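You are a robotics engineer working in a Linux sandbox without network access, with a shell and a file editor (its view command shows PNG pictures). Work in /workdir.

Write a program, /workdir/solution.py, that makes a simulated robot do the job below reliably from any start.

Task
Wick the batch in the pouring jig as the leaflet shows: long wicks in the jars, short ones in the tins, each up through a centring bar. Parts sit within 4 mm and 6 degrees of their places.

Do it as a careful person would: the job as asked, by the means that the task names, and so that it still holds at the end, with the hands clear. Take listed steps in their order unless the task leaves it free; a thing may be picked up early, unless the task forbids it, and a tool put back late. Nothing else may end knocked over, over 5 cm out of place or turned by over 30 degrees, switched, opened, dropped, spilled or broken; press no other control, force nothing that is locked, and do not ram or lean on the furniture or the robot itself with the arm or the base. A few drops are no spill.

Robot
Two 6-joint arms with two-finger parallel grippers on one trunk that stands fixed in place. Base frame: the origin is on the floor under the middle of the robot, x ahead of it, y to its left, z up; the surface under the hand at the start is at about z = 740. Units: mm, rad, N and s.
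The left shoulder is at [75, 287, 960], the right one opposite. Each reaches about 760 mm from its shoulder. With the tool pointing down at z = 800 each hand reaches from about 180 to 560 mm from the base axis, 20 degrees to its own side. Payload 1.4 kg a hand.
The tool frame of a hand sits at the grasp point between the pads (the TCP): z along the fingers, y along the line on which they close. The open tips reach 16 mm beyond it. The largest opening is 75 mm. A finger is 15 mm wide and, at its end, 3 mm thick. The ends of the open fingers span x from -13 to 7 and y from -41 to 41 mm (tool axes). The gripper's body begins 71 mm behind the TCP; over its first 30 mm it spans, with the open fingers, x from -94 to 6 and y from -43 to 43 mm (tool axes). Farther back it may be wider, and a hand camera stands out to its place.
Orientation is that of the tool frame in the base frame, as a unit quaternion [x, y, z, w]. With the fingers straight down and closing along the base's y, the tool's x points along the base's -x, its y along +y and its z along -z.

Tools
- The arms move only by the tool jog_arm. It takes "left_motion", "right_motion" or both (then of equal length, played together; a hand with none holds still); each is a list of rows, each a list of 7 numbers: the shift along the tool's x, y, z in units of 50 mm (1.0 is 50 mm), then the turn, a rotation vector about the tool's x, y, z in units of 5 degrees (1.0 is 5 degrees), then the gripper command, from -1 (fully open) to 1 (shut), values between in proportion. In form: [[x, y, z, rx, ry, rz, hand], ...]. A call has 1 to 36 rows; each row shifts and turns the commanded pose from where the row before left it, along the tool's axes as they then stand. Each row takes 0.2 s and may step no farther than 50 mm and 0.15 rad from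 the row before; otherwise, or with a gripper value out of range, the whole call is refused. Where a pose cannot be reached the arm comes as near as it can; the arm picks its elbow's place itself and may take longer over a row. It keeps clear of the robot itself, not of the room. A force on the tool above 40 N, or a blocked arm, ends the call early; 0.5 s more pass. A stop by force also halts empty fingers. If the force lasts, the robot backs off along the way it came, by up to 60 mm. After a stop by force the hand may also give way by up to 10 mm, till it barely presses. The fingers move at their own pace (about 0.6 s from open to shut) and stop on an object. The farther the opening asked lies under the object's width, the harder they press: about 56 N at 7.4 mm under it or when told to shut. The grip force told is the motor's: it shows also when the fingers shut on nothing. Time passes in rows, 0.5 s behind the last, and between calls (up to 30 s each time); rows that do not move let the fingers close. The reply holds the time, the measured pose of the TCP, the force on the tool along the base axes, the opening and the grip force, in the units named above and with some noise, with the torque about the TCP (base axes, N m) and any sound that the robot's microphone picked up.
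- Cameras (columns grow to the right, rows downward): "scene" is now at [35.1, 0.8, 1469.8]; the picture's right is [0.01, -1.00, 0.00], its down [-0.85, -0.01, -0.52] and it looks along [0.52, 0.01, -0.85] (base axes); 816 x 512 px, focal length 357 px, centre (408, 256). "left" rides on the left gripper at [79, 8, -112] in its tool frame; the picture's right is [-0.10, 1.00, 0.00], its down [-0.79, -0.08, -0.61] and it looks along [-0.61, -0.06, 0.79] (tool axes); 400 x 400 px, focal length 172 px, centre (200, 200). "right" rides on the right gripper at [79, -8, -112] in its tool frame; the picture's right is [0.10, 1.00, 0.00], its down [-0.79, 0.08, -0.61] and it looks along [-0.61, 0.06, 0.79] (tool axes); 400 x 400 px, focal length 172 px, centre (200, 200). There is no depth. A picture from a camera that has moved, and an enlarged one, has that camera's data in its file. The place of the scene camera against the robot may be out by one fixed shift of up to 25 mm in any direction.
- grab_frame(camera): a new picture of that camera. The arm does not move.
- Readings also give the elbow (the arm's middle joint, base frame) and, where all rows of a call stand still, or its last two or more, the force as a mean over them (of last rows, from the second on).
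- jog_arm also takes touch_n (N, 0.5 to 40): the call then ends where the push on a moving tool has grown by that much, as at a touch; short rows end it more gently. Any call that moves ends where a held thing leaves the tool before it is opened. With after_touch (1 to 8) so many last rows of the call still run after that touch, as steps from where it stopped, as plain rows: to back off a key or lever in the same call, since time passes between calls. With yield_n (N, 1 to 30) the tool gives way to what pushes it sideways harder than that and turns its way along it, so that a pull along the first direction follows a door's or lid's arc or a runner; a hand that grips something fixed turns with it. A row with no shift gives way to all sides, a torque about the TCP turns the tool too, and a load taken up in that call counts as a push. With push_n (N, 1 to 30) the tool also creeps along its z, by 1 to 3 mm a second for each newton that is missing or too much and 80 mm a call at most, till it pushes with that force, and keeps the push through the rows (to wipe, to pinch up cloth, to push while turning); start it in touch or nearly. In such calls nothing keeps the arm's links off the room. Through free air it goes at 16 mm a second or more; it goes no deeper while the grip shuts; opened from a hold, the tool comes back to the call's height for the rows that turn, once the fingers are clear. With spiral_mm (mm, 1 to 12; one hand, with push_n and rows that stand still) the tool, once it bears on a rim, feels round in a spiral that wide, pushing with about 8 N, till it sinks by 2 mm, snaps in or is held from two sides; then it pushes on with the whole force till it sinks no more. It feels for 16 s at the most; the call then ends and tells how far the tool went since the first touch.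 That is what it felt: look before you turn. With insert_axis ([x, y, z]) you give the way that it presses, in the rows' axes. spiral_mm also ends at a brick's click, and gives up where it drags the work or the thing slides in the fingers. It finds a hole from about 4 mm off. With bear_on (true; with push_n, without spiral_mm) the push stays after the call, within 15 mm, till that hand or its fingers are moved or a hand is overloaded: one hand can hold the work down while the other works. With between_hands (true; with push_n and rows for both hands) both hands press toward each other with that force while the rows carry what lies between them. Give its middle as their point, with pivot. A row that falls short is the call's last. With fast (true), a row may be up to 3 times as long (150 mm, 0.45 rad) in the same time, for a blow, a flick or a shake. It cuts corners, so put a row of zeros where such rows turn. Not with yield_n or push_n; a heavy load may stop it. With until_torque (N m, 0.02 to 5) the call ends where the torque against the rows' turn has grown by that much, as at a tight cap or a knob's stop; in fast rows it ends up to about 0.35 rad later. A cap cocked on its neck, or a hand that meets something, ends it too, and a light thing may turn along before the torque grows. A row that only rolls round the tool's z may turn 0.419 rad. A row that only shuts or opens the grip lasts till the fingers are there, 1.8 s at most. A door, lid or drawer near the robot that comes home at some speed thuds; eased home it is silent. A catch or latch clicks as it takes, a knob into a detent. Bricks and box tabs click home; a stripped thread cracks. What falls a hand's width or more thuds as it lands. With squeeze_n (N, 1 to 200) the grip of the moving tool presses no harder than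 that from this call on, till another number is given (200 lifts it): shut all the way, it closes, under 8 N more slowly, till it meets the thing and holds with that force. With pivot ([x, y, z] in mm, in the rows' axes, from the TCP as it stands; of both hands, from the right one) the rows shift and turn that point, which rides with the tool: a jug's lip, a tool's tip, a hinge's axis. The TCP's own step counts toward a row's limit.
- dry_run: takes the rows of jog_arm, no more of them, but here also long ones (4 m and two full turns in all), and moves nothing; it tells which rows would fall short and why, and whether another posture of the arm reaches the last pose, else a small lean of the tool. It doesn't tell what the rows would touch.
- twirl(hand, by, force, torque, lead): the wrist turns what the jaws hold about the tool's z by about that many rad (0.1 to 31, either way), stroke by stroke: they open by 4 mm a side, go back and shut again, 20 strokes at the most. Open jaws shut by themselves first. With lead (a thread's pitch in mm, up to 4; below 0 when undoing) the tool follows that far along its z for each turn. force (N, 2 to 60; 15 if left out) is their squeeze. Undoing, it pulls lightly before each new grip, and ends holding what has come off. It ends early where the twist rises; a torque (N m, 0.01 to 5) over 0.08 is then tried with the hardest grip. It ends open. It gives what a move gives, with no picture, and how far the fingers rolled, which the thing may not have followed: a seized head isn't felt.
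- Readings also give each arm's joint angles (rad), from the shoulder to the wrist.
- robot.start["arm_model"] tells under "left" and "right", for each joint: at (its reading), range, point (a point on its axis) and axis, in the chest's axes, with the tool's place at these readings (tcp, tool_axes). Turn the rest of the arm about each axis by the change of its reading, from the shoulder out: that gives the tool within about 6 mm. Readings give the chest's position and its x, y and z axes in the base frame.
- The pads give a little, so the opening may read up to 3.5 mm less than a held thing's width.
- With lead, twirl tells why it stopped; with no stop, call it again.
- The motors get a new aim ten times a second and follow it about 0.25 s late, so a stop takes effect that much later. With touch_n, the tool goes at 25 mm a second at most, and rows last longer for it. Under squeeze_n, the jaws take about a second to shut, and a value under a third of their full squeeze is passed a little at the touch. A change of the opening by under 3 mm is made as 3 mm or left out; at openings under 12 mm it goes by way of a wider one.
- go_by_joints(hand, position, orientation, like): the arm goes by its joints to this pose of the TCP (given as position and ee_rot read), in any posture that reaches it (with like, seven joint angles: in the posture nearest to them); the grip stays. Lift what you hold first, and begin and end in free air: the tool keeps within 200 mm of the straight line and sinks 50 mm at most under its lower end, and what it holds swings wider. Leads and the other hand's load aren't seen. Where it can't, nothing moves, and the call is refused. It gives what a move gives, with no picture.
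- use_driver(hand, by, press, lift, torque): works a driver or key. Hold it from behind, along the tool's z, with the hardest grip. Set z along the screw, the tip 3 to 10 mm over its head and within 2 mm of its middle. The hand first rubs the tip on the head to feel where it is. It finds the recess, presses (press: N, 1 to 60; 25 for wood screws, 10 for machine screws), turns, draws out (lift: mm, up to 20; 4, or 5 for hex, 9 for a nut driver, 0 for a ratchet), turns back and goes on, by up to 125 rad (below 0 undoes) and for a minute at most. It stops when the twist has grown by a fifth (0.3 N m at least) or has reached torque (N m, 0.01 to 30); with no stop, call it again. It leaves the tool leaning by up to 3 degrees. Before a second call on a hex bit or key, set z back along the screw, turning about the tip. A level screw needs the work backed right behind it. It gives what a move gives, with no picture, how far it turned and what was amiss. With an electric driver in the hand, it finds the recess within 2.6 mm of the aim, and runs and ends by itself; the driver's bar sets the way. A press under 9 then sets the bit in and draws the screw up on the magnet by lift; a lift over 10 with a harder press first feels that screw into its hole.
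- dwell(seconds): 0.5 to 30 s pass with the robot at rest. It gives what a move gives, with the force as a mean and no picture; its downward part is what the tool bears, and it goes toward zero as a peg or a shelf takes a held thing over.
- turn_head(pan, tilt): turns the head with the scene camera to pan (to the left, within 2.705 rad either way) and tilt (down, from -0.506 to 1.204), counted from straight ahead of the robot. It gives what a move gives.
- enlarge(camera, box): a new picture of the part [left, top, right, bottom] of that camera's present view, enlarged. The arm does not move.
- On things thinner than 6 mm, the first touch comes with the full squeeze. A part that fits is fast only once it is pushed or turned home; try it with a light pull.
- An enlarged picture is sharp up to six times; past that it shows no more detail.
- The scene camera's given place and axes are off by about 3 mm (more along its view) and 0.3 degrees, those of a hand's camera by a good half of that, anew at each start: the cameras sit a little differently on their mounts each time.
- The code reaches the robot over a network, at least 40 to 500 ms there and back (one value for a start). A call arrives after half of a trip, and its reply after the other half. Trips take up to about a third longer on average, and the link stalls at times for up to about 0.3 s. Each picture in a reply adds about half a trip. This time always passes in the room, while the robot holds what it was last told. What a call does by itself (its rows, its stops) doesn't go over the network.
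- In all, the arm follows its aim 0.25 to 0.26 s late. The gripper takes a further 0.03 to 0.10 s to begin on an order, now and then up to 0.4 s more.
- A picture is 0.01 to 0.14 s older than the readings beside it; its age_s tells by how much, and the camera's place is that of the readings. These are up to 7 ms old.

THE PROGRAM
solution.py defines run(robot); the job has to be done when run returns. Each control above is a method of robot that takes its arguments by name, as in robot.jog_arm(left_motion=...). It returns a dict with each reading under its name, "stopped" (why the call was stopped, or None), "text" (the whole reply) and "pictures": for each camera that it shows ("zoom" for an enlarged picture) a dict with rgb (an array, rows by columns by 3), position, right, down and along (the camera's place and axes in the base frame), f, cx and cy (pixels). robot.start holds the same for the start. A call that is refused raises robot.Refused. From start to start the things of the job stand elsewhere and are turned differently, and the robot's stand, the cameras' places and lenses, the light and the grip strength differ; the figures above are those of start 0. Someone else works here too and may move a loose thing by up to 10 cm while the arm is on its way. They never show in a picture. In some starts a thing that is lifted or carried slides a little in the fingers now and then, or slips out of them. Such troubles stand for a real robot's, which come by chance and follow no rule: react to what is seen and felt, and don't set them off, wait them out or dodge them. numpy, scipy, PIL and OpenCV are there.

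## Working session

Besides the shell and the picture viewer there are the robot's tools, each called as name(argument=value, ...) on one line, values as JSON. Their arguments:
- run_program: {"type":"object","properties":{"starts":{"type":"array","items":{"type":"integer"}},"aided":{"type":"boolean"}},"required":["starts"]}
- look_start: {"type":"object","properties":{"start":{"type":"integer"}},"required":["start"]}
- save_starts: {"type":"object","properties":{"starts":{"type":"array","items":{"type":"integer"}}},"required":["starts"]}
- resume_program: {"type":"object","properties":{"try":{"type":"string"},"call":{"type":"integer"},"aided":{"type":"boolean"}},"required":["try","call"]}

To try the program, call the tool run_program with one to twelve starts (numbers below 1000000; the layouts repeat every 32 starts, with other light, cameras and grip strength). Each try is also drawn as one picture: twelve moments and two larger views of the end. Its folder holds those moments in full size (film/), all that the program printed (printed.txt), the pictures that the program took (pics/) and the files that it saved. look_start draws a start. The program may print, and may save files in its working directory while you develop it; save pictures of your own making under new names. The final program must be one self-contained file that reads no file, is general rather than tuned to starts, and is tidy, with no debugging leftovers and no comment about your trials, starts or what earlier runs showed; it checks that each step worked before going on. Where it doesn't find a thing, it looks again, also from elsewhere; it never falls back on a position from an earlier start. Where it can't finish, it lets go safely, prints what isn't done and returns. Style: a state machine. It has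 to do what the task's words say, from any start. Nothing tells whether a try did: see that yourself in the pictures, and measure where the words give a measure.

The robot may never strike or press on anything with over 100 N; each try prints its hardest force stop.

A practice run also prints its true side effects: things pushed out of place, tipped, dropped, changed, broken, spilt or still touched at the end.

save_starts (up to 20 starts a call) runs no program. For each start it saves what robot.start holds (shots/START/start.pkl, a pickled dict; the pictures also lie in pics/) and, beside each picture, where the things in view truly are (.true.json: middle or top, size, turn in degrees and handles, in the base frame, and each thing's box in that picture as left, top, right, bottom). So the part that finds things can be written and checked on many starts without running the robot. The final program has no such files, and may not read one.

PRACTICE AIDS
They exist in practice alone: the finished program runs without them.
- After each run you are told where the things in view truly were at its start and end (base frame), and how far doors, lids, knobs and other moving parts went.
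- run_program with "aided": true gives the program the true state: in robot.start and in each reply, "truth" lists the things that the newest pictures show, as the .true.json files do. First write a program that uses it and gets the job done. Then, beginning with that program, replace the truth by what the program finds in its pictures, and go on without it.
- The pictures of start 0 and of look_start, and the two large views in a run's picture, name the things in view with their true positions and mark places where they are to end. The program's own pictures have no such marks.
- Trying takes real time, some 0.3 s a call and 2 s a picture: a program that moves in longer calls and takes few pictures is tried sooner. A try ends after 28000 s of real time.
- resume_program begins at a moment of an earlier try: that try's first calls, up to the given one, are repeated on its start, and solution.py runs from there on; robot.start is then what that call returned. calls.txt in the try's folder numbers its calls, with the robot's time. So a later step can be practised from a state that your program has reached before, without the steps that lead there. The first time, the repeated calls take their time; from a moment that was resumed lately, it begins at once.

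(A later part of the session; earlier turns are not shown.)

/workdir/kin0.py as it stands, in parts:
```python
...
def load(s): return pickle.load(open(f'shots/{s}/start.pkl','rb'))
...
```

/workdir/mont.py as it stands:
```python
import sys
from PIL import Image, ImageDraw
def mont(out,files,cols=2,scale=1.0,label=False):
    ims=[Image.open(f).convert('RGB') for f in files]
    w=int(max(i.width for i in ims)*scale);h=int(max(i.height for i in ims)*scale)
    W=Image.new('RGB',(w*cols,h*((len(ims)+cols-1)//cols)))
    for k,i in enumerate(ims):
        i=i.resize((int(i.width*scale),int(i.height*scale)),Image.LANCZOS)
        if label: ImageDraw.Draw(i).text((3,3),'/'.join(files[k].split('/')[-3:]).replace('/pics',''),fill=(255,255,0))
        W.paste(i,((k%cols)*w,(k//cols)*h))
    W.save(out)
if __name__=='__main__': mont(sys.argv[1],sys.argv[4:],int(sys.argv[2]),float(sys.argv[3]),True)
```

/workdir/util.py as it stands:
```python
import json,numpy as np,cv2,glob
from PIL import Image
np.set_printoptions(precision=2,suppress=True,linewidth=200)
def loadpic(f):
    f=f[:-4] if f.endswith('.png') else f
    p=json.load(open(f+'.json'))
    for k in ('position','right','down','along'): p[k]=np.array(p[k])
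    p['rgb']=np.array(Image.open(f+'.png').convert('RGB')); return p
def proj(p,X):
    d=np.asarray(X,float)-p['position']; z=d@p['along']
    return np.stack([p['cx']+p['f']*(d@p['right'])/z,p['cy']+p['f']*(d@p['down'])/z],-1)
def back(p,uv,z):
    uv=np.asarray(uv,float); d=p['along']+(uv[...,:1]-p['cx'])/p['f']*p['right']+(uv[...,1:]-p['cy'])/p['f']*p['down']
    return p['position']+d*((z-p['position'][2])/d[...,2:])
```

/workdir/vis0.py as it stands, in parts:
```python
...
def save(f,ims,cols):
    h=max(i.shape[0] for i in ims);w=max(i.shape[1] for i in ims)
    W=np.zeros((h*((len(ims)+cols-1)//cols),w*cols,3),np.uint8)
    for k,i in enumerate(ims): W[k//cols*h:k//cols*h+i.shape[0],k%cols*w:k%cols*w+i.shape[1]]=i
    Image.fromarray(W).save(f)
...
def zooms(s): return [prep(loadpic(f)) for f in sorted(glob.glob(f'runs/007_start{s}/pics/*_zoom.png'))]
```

View /workdir/v/m.png

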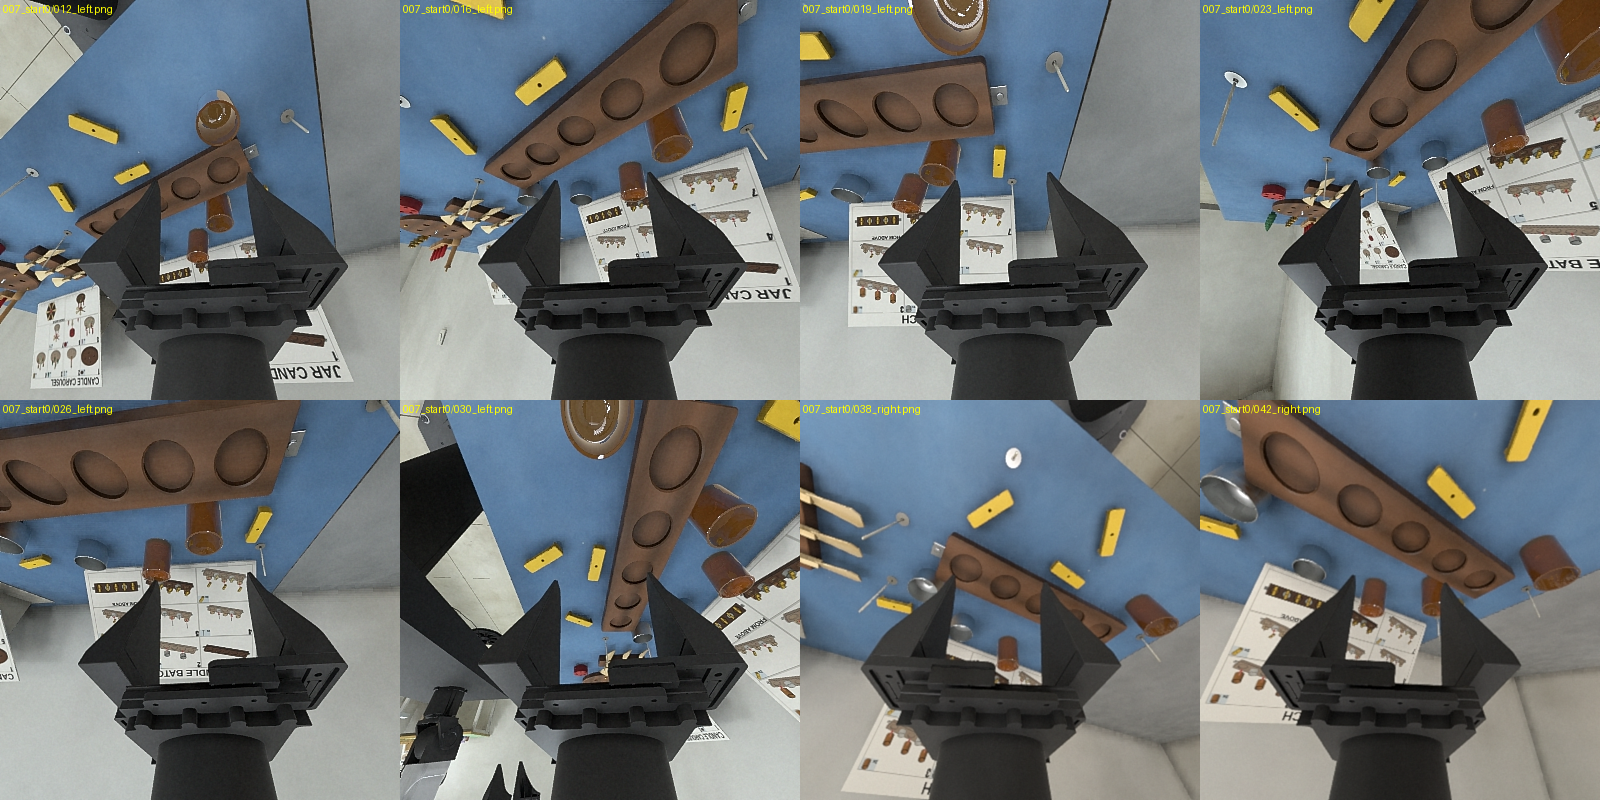

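```bash
cd /workdir; cat > mos.py <<'E'
from vis0 import *
def mosaic(Z,k=None):
    f=max(z['f'] for z in Z) if k is None else k
    lo=np.min([[-z['cx']*f/z['f'],-z['cy']*f/z['f']] for z in Z],0);hi=np.max([[(z['rgb'].shape[1]-z['cx'])*f/z['f'],(z['rgb'].shape[0]-z['cy'])*f/z['f']] for z in Z],0)
    w,h=(hi-lo).astype(int);im=np.zeros((h,w,3),np.uint8)
    for z in sorted(Z,key=lambda z:z['f']):
        s=f/z['f'];A=np.array([[s,0,s*(0.5-z['cx'])-lo[0]-.5],[0,s,s*(.5-z['cy'])-lo[1]-.5]])
        cv2.warpAffine(z['rgb'],A,(w,h),im,cv2.INTER_LINEAR,cv2.BORDER_TRANSPARENT)
    p={k:Z[0][k] for k in ('position','right','down','along')};p.update(rgb=im,f=f,cx=-lo[0],cy=-lo[1]);return p
if __name__=='__main__':
    import sys
    s=int(sys.argv[1]);Z=zooms(s);print([z['f'] for z in Z]);p=mosaic(Z);print(p['rgb'].shape);Image.fromarray(p['rgb']).save('v/m.png')
E
python3 mos.py 9
```

```text
[611.0, 1124.7, 1139.5, 1353.8, 1370.4]
(1148, 1830, 3)
```

View /workdir/v/m.png

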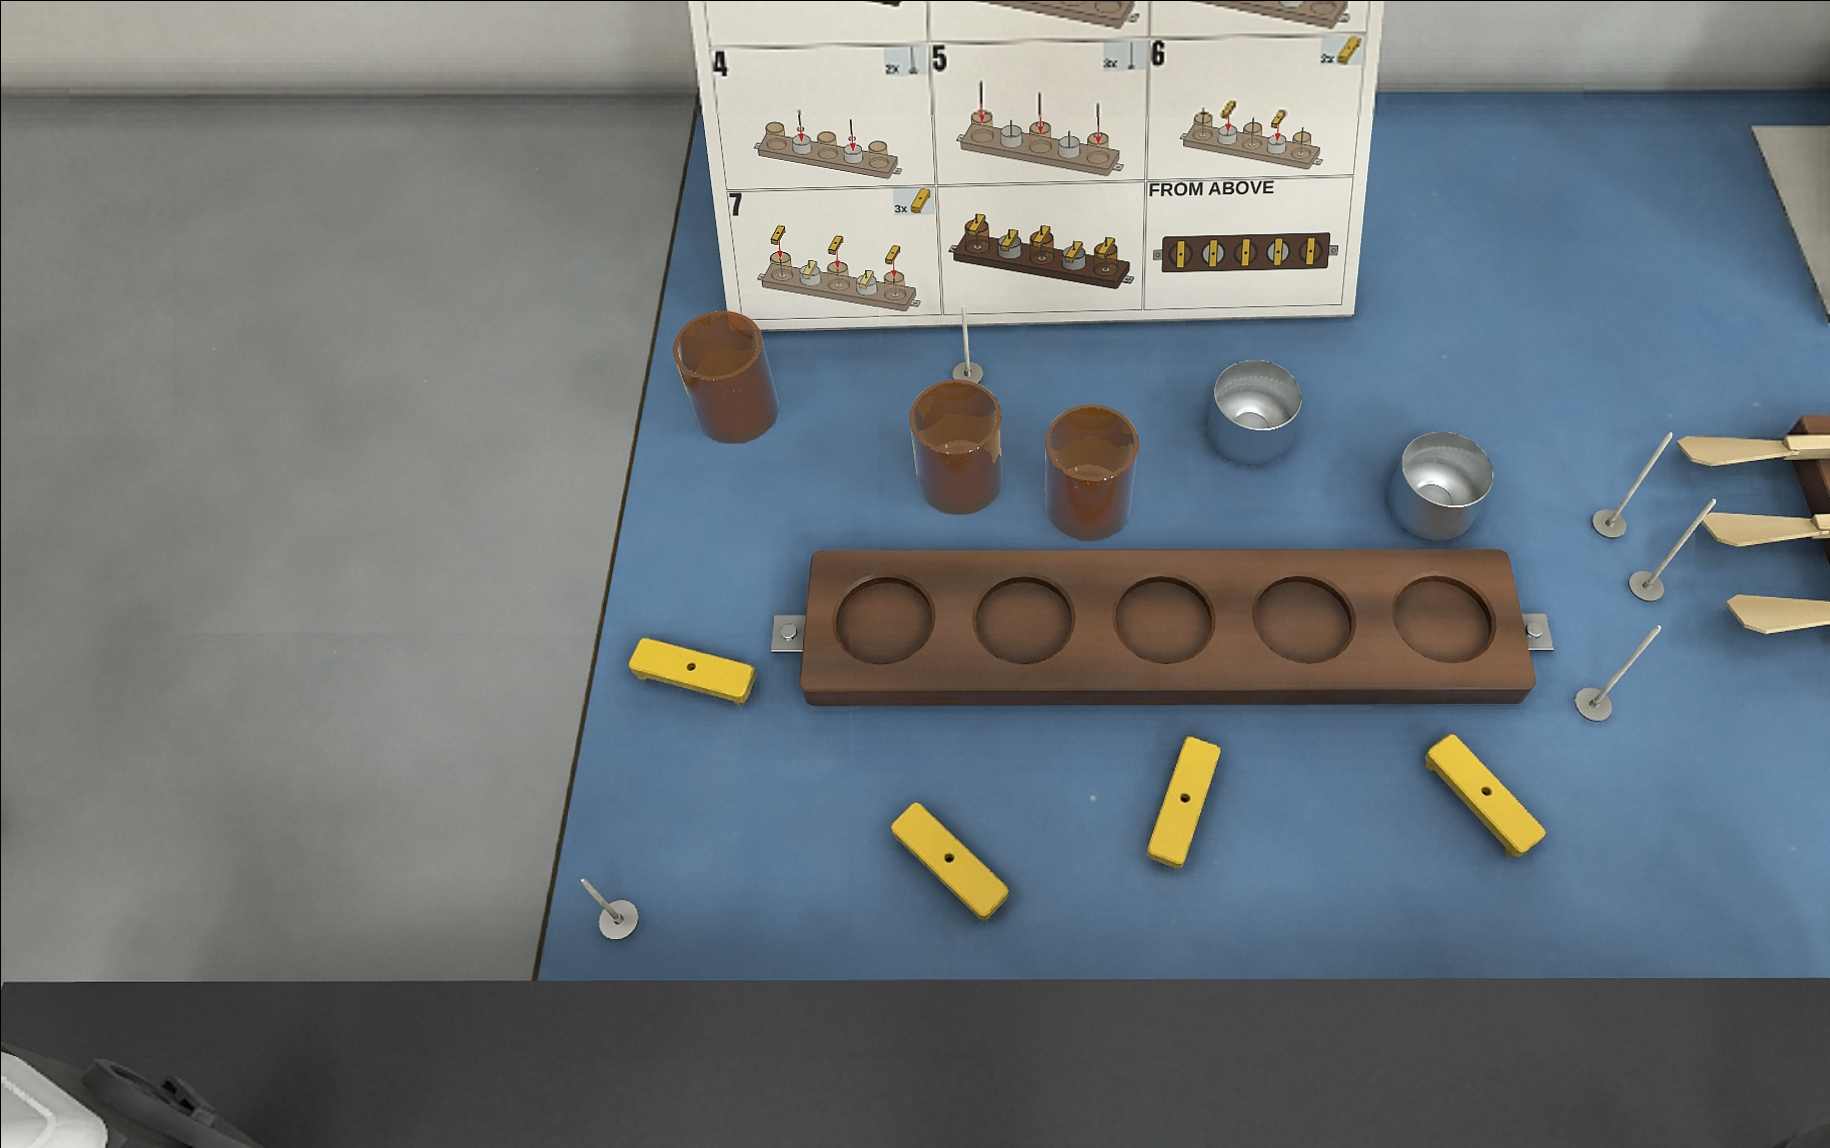

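```bash
cd /workdir; ls runs/004_start0/pics runs/008_start0/pics runs/009_start0/pics | grep png | tr '\n' ' '; python3 mont.py v/m.png 4 1 runs/008_start0/pics/*zoom.png
```

```text
000_left.png 000_right.png 000_scene.png 004_scene.png 005_zoom.png 006_zoom.png 007_zoom.png 008_zoom.png 009_zoom.png 010_zoom.png 011_zoom.png 012_zoom.png 013_zoom.png 000_left.png 000_right.png 000_scene.png 004_scene.png 007_zoom.png 011_zoom.png 014_zoom.png 018_zoom.png 021_zoom.png 025_zoom.png 177_left.png 178_zoom.png 184_left.png 185_zoom.png 191_left.png 192_zoom.png 198_right.png 199_zoom.png 206_right.png 207_zoom.png 000_left.png 000_right.png 000_scene.png 007_right.png 008_zoom.png 010_right.png 011_zoom.png 014_right.png 015_zoom.png 018_zoom.png 020_zoom.png 027_left.png 028_zoom.png 032_right.png 034_zoom.png 036_right.png 037_zoom.png 039_right.png 040_zoom.png 
```

View /workdir/v/m.png

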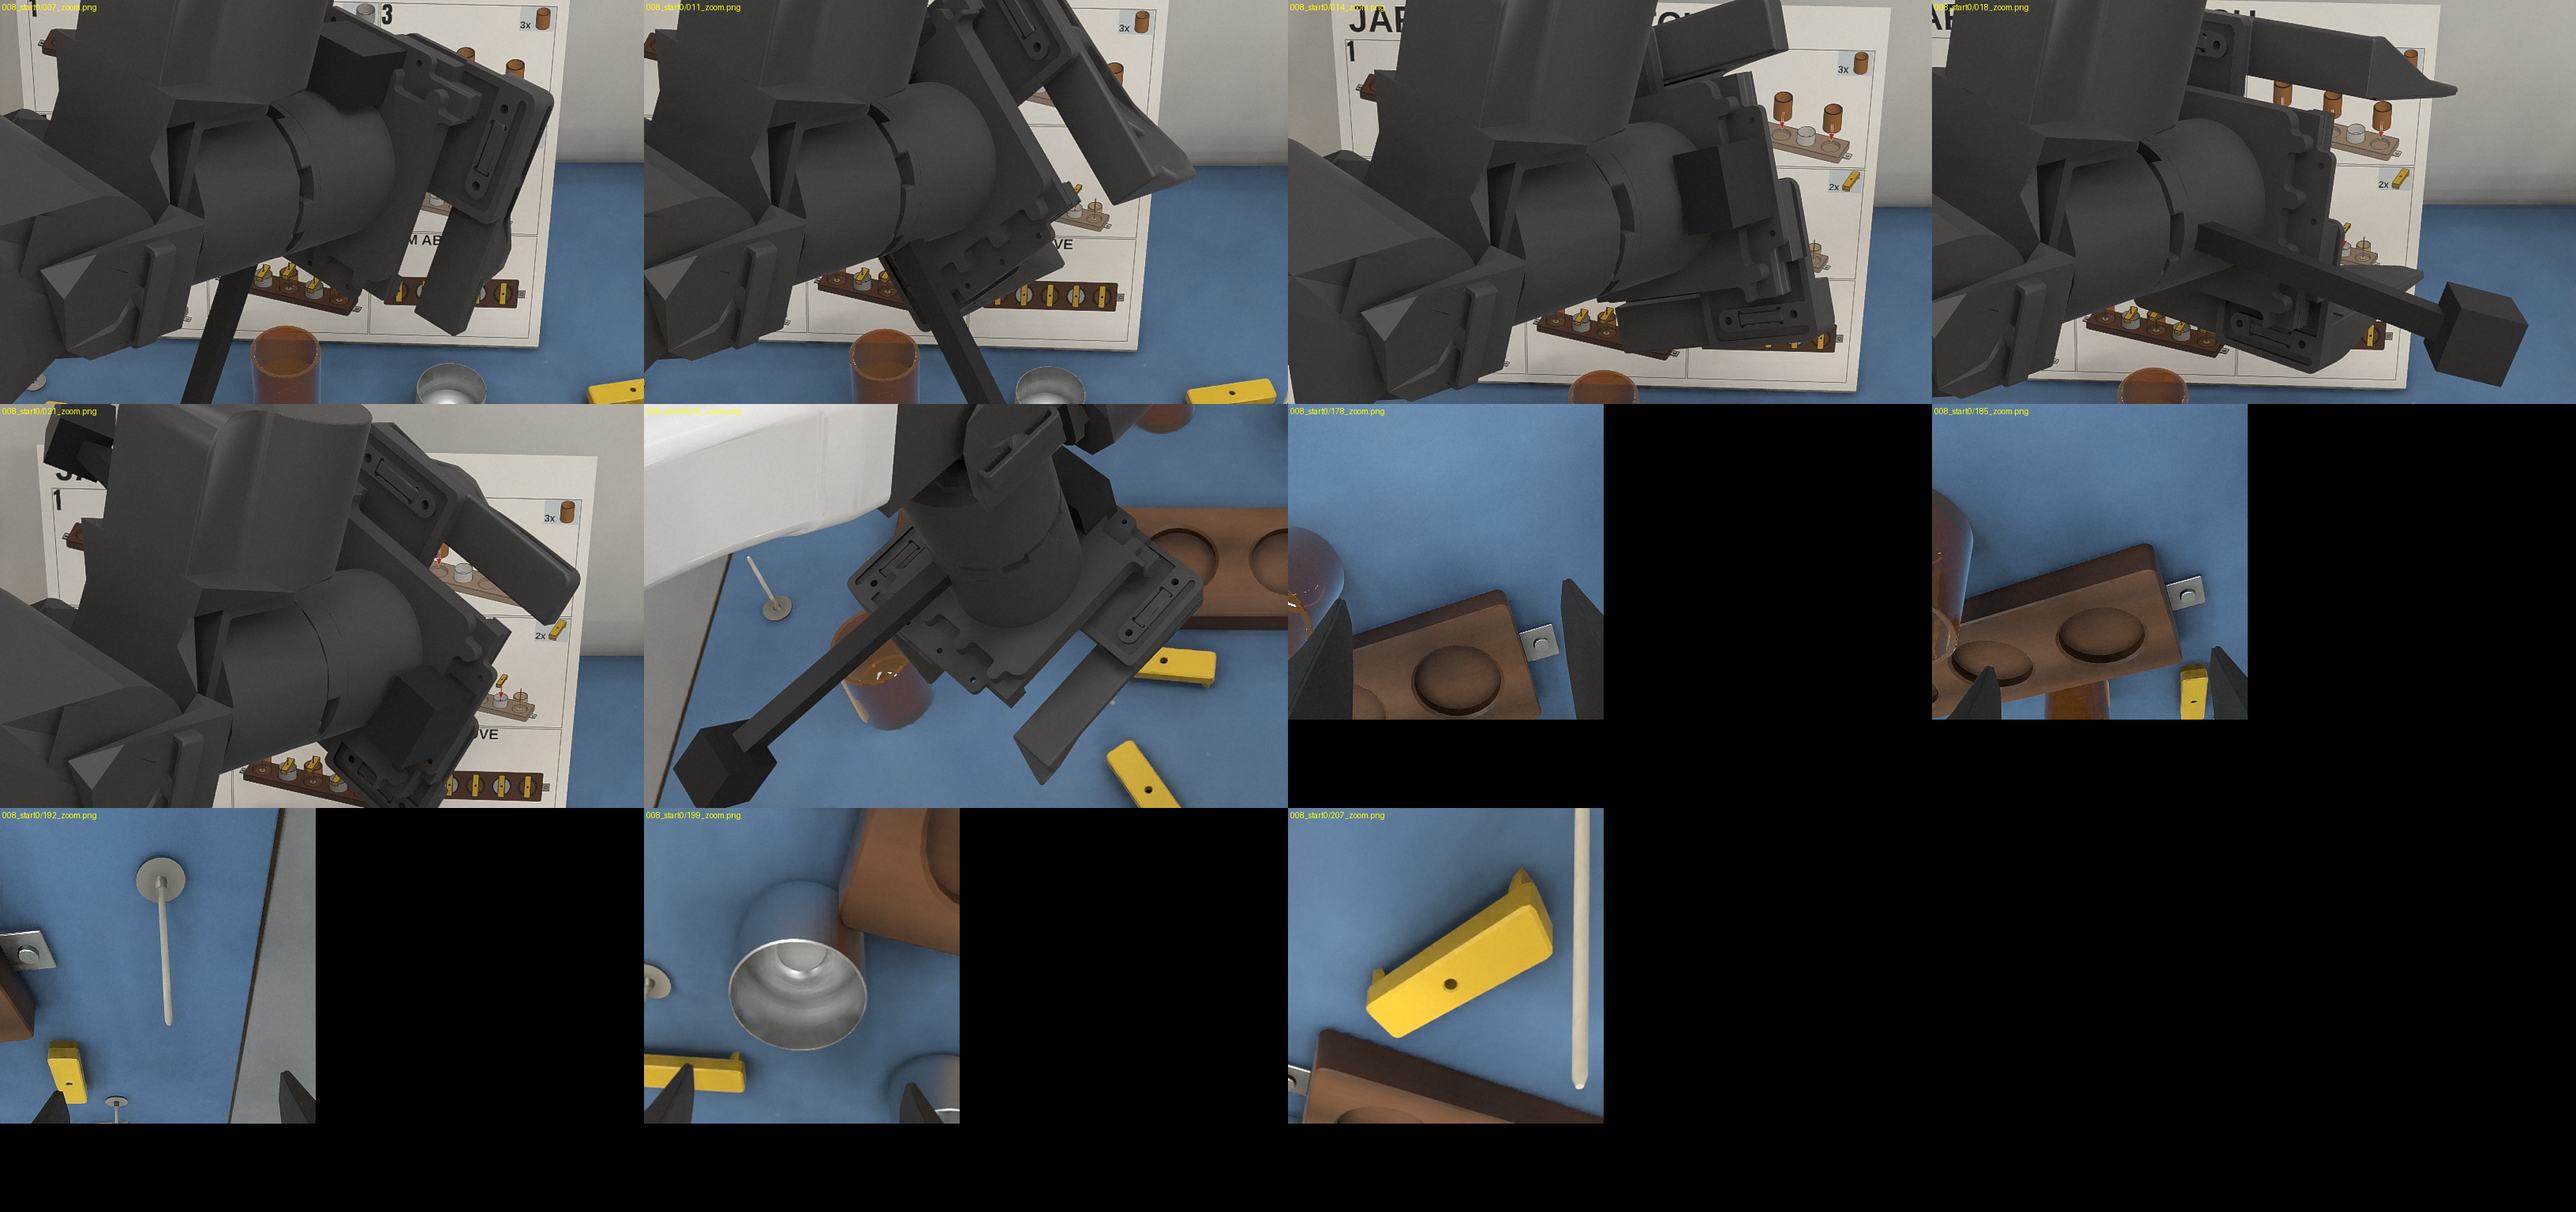

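```bash
cd /workdir; python3 - <<'E'
import pickle,numpy as np
from kin import *
np.set_printoptions(precision=0,suppress=True,linewidth=200)
F=pickle.load(open('runs/009_start0/fric.pkl','rb'))
print(F[0][3].keys()); print(F[0][3]['text'][:900]); print(F[0][3]['left_position'],F[0][3]['left_ee_rot'],F[0][3]['left_joint angles'])
pq=None
for size,n,qc,r,r2 in F[:44]:
    q=np.delete(r['left_joint angles'],2)
    if pq is not None: print(size,n,'dcmd',1000*(qc-pc),'moved',1000*(q-pq),'lag',1000*(qc-q))
    pq=q if r2 is None else np.delete(r2['left_joint angles'],2);pc=qc
E
```

```text
dict_keys(['stopped', 'text', 't', 'left_position', 'left_ee_rot', 'left_force', 'left_ft_torque', 'left_opening', 'left_gripper_force', 'left_joint angles', 'left_elbow', 'right_position', 'right_ee_rot', 'right_force', 'right_ft_torque', 'right_opening', 'right_gripper_force', 'right_joint angles', 'right_elbow', "left joints allow a turn about the tool's z of", 'chest position', 'chest axes', 'head pan, tilt', 'pictures'])
t: 36.8
left_position: [441.1, 80.0, 903.3]
left_ee_rot: [-0.004, 0.976, 0.002, 0.219]
left_force: [-0.6, -0.5, 0.2]
left_ft_torque: [-0.01, -0.04, 0.04]
left_opening: 19.8
left_gripper_force: 21.2
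left_joint angles: [0.562, 0.469, 0.0, 1.557, 0.737, 1.805, 0.525]
left_elbow: [178.0, 226.1, 1195.0]
right_position: [178.5, -529.5, 1028.4]
right_ee_rot: [0.516, 0.854, -0.031, 0.059]
right_force: [1.2, -0.6, -1.2]
right_ft_torque: [-0.03, -0.04, -0.01]
right_opening: 75.0
right_gripper_force: 0.0
right_joint angles: [-1.098, 0.01, 0.0, 1.609, 1.391, 1.564, -0.01]
right_elbow: [70.0, -320.0, 1224.1]
left joints allow a turn about the tool's z of: [2.618, -1.571]
chest position: [-0.1, -0.2, 960.1]
chest axes: [[1.0, 0.0, 0.0], [0.0, 1.0, 0.0], [0.0, 0.0, 1.0]]
head pan, tilt: [0.0, 1.002]
[441.1, 80.0, 903.3] [-0.004, 0.976, 0.002, 0.219] [0.562, 0.469, 0.0, 1.557, 0.737, 1.805, 0.525]
6 3 dcmd [  9.  11. -30.  21.   3.   8.] moved [  5.   2. -16.  12.   1.   2.] lag [  4.  13. -18.  11.  -5.   0.]
12 8 dcmd [-24.  18.  -8. -16.  -9. -23.] moved [-15.  19. -12.   3.  -7. -16.] lag [ -5.  13. -14.  -8.  -7.  -7.]
25 1 dcmd [ 52. -47.  66.  -8.  19.  49.] moved [ 38. -12.  40.  -8.   6.  34.] lag [  8. -23.  13.  -7.   6.   8.]
3 3 dcmd [ 4. -6. 15. -8.  1.  4.] moved [  7. -14.  14.  -2.   0.   3.] lag [  5. -15.  14. -13.   8.   9.]
6 8 dcmd [13. -4. 14. -7.  5. 13.] moved [10. -5. 19. -9.  3. 14.] lag [  9. -14.   8. -11.   9.   8.]
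12 1 dcmd [-29. -10.  21. -18. -10. -28.] moved [-17.  -7.  19. -19.  -2. -14.] lag [ -3. -17.  11.  -9.   1.  -6.]
25 3 dcmd [  -8.   87. -153.   64.   -3.   -7.] moved [  -9.   58. -129.   47.    2.   -9.] lag [ -2.  12. -13.   8.  -4.  -4.]
3 8 dcmd [-3.  8. -5. -4. -1. -3.] moved [ -3.  14. -14.   0.   0.  -1.] lag [-2.  6. -4.  4. -5. -6.]
6 1 dcmd [ 12. -12.  13.   2.   4.  11.] moved [ 5. -2.  2. -2.  0.  1.] lag [ 5. -4.  7.  7. -1.  4.]
12 3 dcmd [ 20. -29.  51. -17.   7.  19.] moved [ 19. -16.  44.  -2.   0.  14.] lag [  6. -17.  14.  -8.   7.  10.]
25 8 dcmd [ -41.   36. -106.   61.  -15.  -40.] moved [-33.   9. -82.  46.  -3. -24.] lag [ -3.  12. -11.   7.  -5.  -6.]
3 1 dcmd [ 3. -7.  1.  6.  1.  3.] moved [ 2. -2.  0.  3.  1.  0.] lag [ -1.   7. -10.  10.  -5.  -3.]
6 3 dcmd [  1.  17. -41.  24.   1.   1.] moved [  0.  16. -40.  25.   0.   0.] lag [ -0.   8. -11.   9.  -5.  -2.]
12 8 dcmd [ 25. -19.  37. -12.   9.  24.] moved [19. -3. 21. -4.  0. 14.] lag [ 6. -8.  4.  1.  4.  8.]
25 1 dcmd [ 24.  59. -12. -41.   9.  23.] moved [ 24.  38.  -2. -29.   4.  24.] lag [  6.  13.  -6. -11.   9.   7.]
3 3 dcmd [ 6. -3.  6. -2.  2.  6.] moved [ 6.  0.  2. -4.  2.  7.] lag [ 6. 10. -1. -9.  9.  8.]
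6 8 dcmd [ -7.  19. -18.  -2.  -2.  -7.] moved [ 0. 14. -2. -7.  0.  0.] lag [ -1.  15. -18.  -4.   7.   1.]
12 1 dcmd [ -8.  47. -61.  12.  -3.  -8.] moved [ -4.  47. -59.   4.   0.  -1.] lag [ -5.  15. -19.   4.   4.  -5.]
25 3 dcmd [-22. -92. 104. -17.  -8. -21.] moved [-21. -64.  80.  -7.   0. -18.] lag [ -6. -13.   5.  -6.  -4.  -8.]
3 8 dcmd [  4.   0. -10.  11.   1.   4.] moved [ 0.  0. -1.  1.  0.  0.] lag [ -2. -13.  -4.   4.  -3.  -4.]
6 1 dcmd [  0. -20.  41. -21.   0.   0.] moved [  0. -21.  29.  -8.   0.   0.] lag [ -2. -12.   7.  -9.  -3.  -4.]
12 3 dcmd [-26.   9. -28.  13.  -9. -25.] moved [-24.   1. -10.   3.  -6. -22.] lag [ -3.  -4. -11.   1.  -6.  -7.]
25 8 dcmd [ 30. -83.  94.  -5.  11.  29.] moved [ 21. -73.  78.  -5.   0.  14.] lag [  6. -14.   6.   2.   5.   8.]
3 1 dcmd [ -0.   5. -17.  12.  -0.  -0.] moved [ 0.  0. -1.  3.  0.  0.] lag [  6.  -9. -10.  11.   5.   8.]
6 3 dcmd [ 11. -11.   3.  11.   4.  10.] moved [10. -7.  1.  9.  0. 10.] lag [  7. -13.  -8.  13.   9.   8.]
12 8 dcmd [-25. -27.  35. -14.  -9. -24.] moved [-14. -28.  21.   0.   0.  -9.] lag [ -4. -12.   6.  -1.  -0.  -7.]
25 1 dcmd [ 32.  -3.  88. -77.  11.  31.] moved [ 19.  -2.  82. -66.   4.  16.] lag [  9. -14.  12. -13.   7.   8.]
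3 3 dcmd [  1. -11.  11.   0.   0.   1.] moved [  2. -10.  13.  -5.   0.   0.] lag [  8. -15.  10.  -8.   8.   9.]
6 8 dcmd [ -1.  10. -33.  23.  -0.  -1.] moved [ 2.  0. -4.  3.  0.  3.] lag [  5.  -4. -19.  12.   7.   5.]
12 1 dcmd [-21. -29.  54. -30.  -7. -20.] moved [-11. -21.  30. -14.  -2.  -8.] lag [ -5. -12.   5.  -4.   2.  -7.]
25 3 dcmd [-10.  74. -25. -52.  -4.  -9.] moved [-12.  52.  -5. -47.   0.  -9.] lag [ -3.  10. -15.  -9.  -4.  -7.]
3 8 dcmd [ 2.  7.  1. -8.  1.  2.] moved [ 2.  6. -4. -5.  0.  0.] lag [ -3.  11.  -9. -11.  -3.  -5.]
6 1 dcmd [  3. -21.  18.   4.   1.   3.] moved [ 0. -2.  4. -2.  0.  0.] lag [ 0. -8.  4. -5. -2. -2.]
12 3 dcmd [ 21.   8. -43.  40.   8.  20.] moved [ 16.   2. -18.  21.   0.  11.] lag [  5.  -3. -20.  14.   6.   7.]
25 8 dcmd [-50.  47. -29. -29. -18. -48.] moved [-41.  36. -40.  -5.  -5. -32.] lag [ -4.   8. -10. -10.  -7.  -9.]
3 1 dcmd [ 3. -9. 17. -7.  1.  3.] moved [ 0. -2.  2. -7.  0.  0.] lag [ -1.   1.   5. -10.  -6.  -7.]
6 3 dcmd [  0.   7. -31.  24.   0.   0.] moved [  0.   2. -16.   5.   0.  -2.] lag [ -1.   6. -10.   9.  -6.  -4.]
12 8 dcmd [  4.  16. -65.  49.   2.   4.] moved [  0.  12. -63.  49.   0.   0.] lag [  4.  10. -12.   9.  -5.  -0.]
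25 1 dcmd [-40.  -5. -64.  61. -15. -38.] moved [-33.   2. -64.  63. -14. -31.] lag [ -4.   3. -12.   7.  -6.  -7.]
3 3 dcmd [-7.  2. -4.  0. -3. -7.] moved [-7.  0. -4.  1. -2. -7.] lag [ -4.   5. -12.   7.  -6.  -7.]
6 8 dcmd [  7. -15.  33. -17.   3.   7.] moved [ 2. -2.  9.  0.  0.  0.] lag [  2.  -8.  13. -11.  -3.  -0.]
12 1 dcmd [  9. -37.  72. -34.   3.   9.] moved [  4. -28.  73. -31.   0.   2.] lag [  7. -16.  12. -13.   0.   7.]
25 3 dcmd [ 59. -20.  10.  23.  22.  56.] moved [ 61. -20.  11.   3.  12.  56.] lag [  5. -16.  11.   7.  10.   7.]
```

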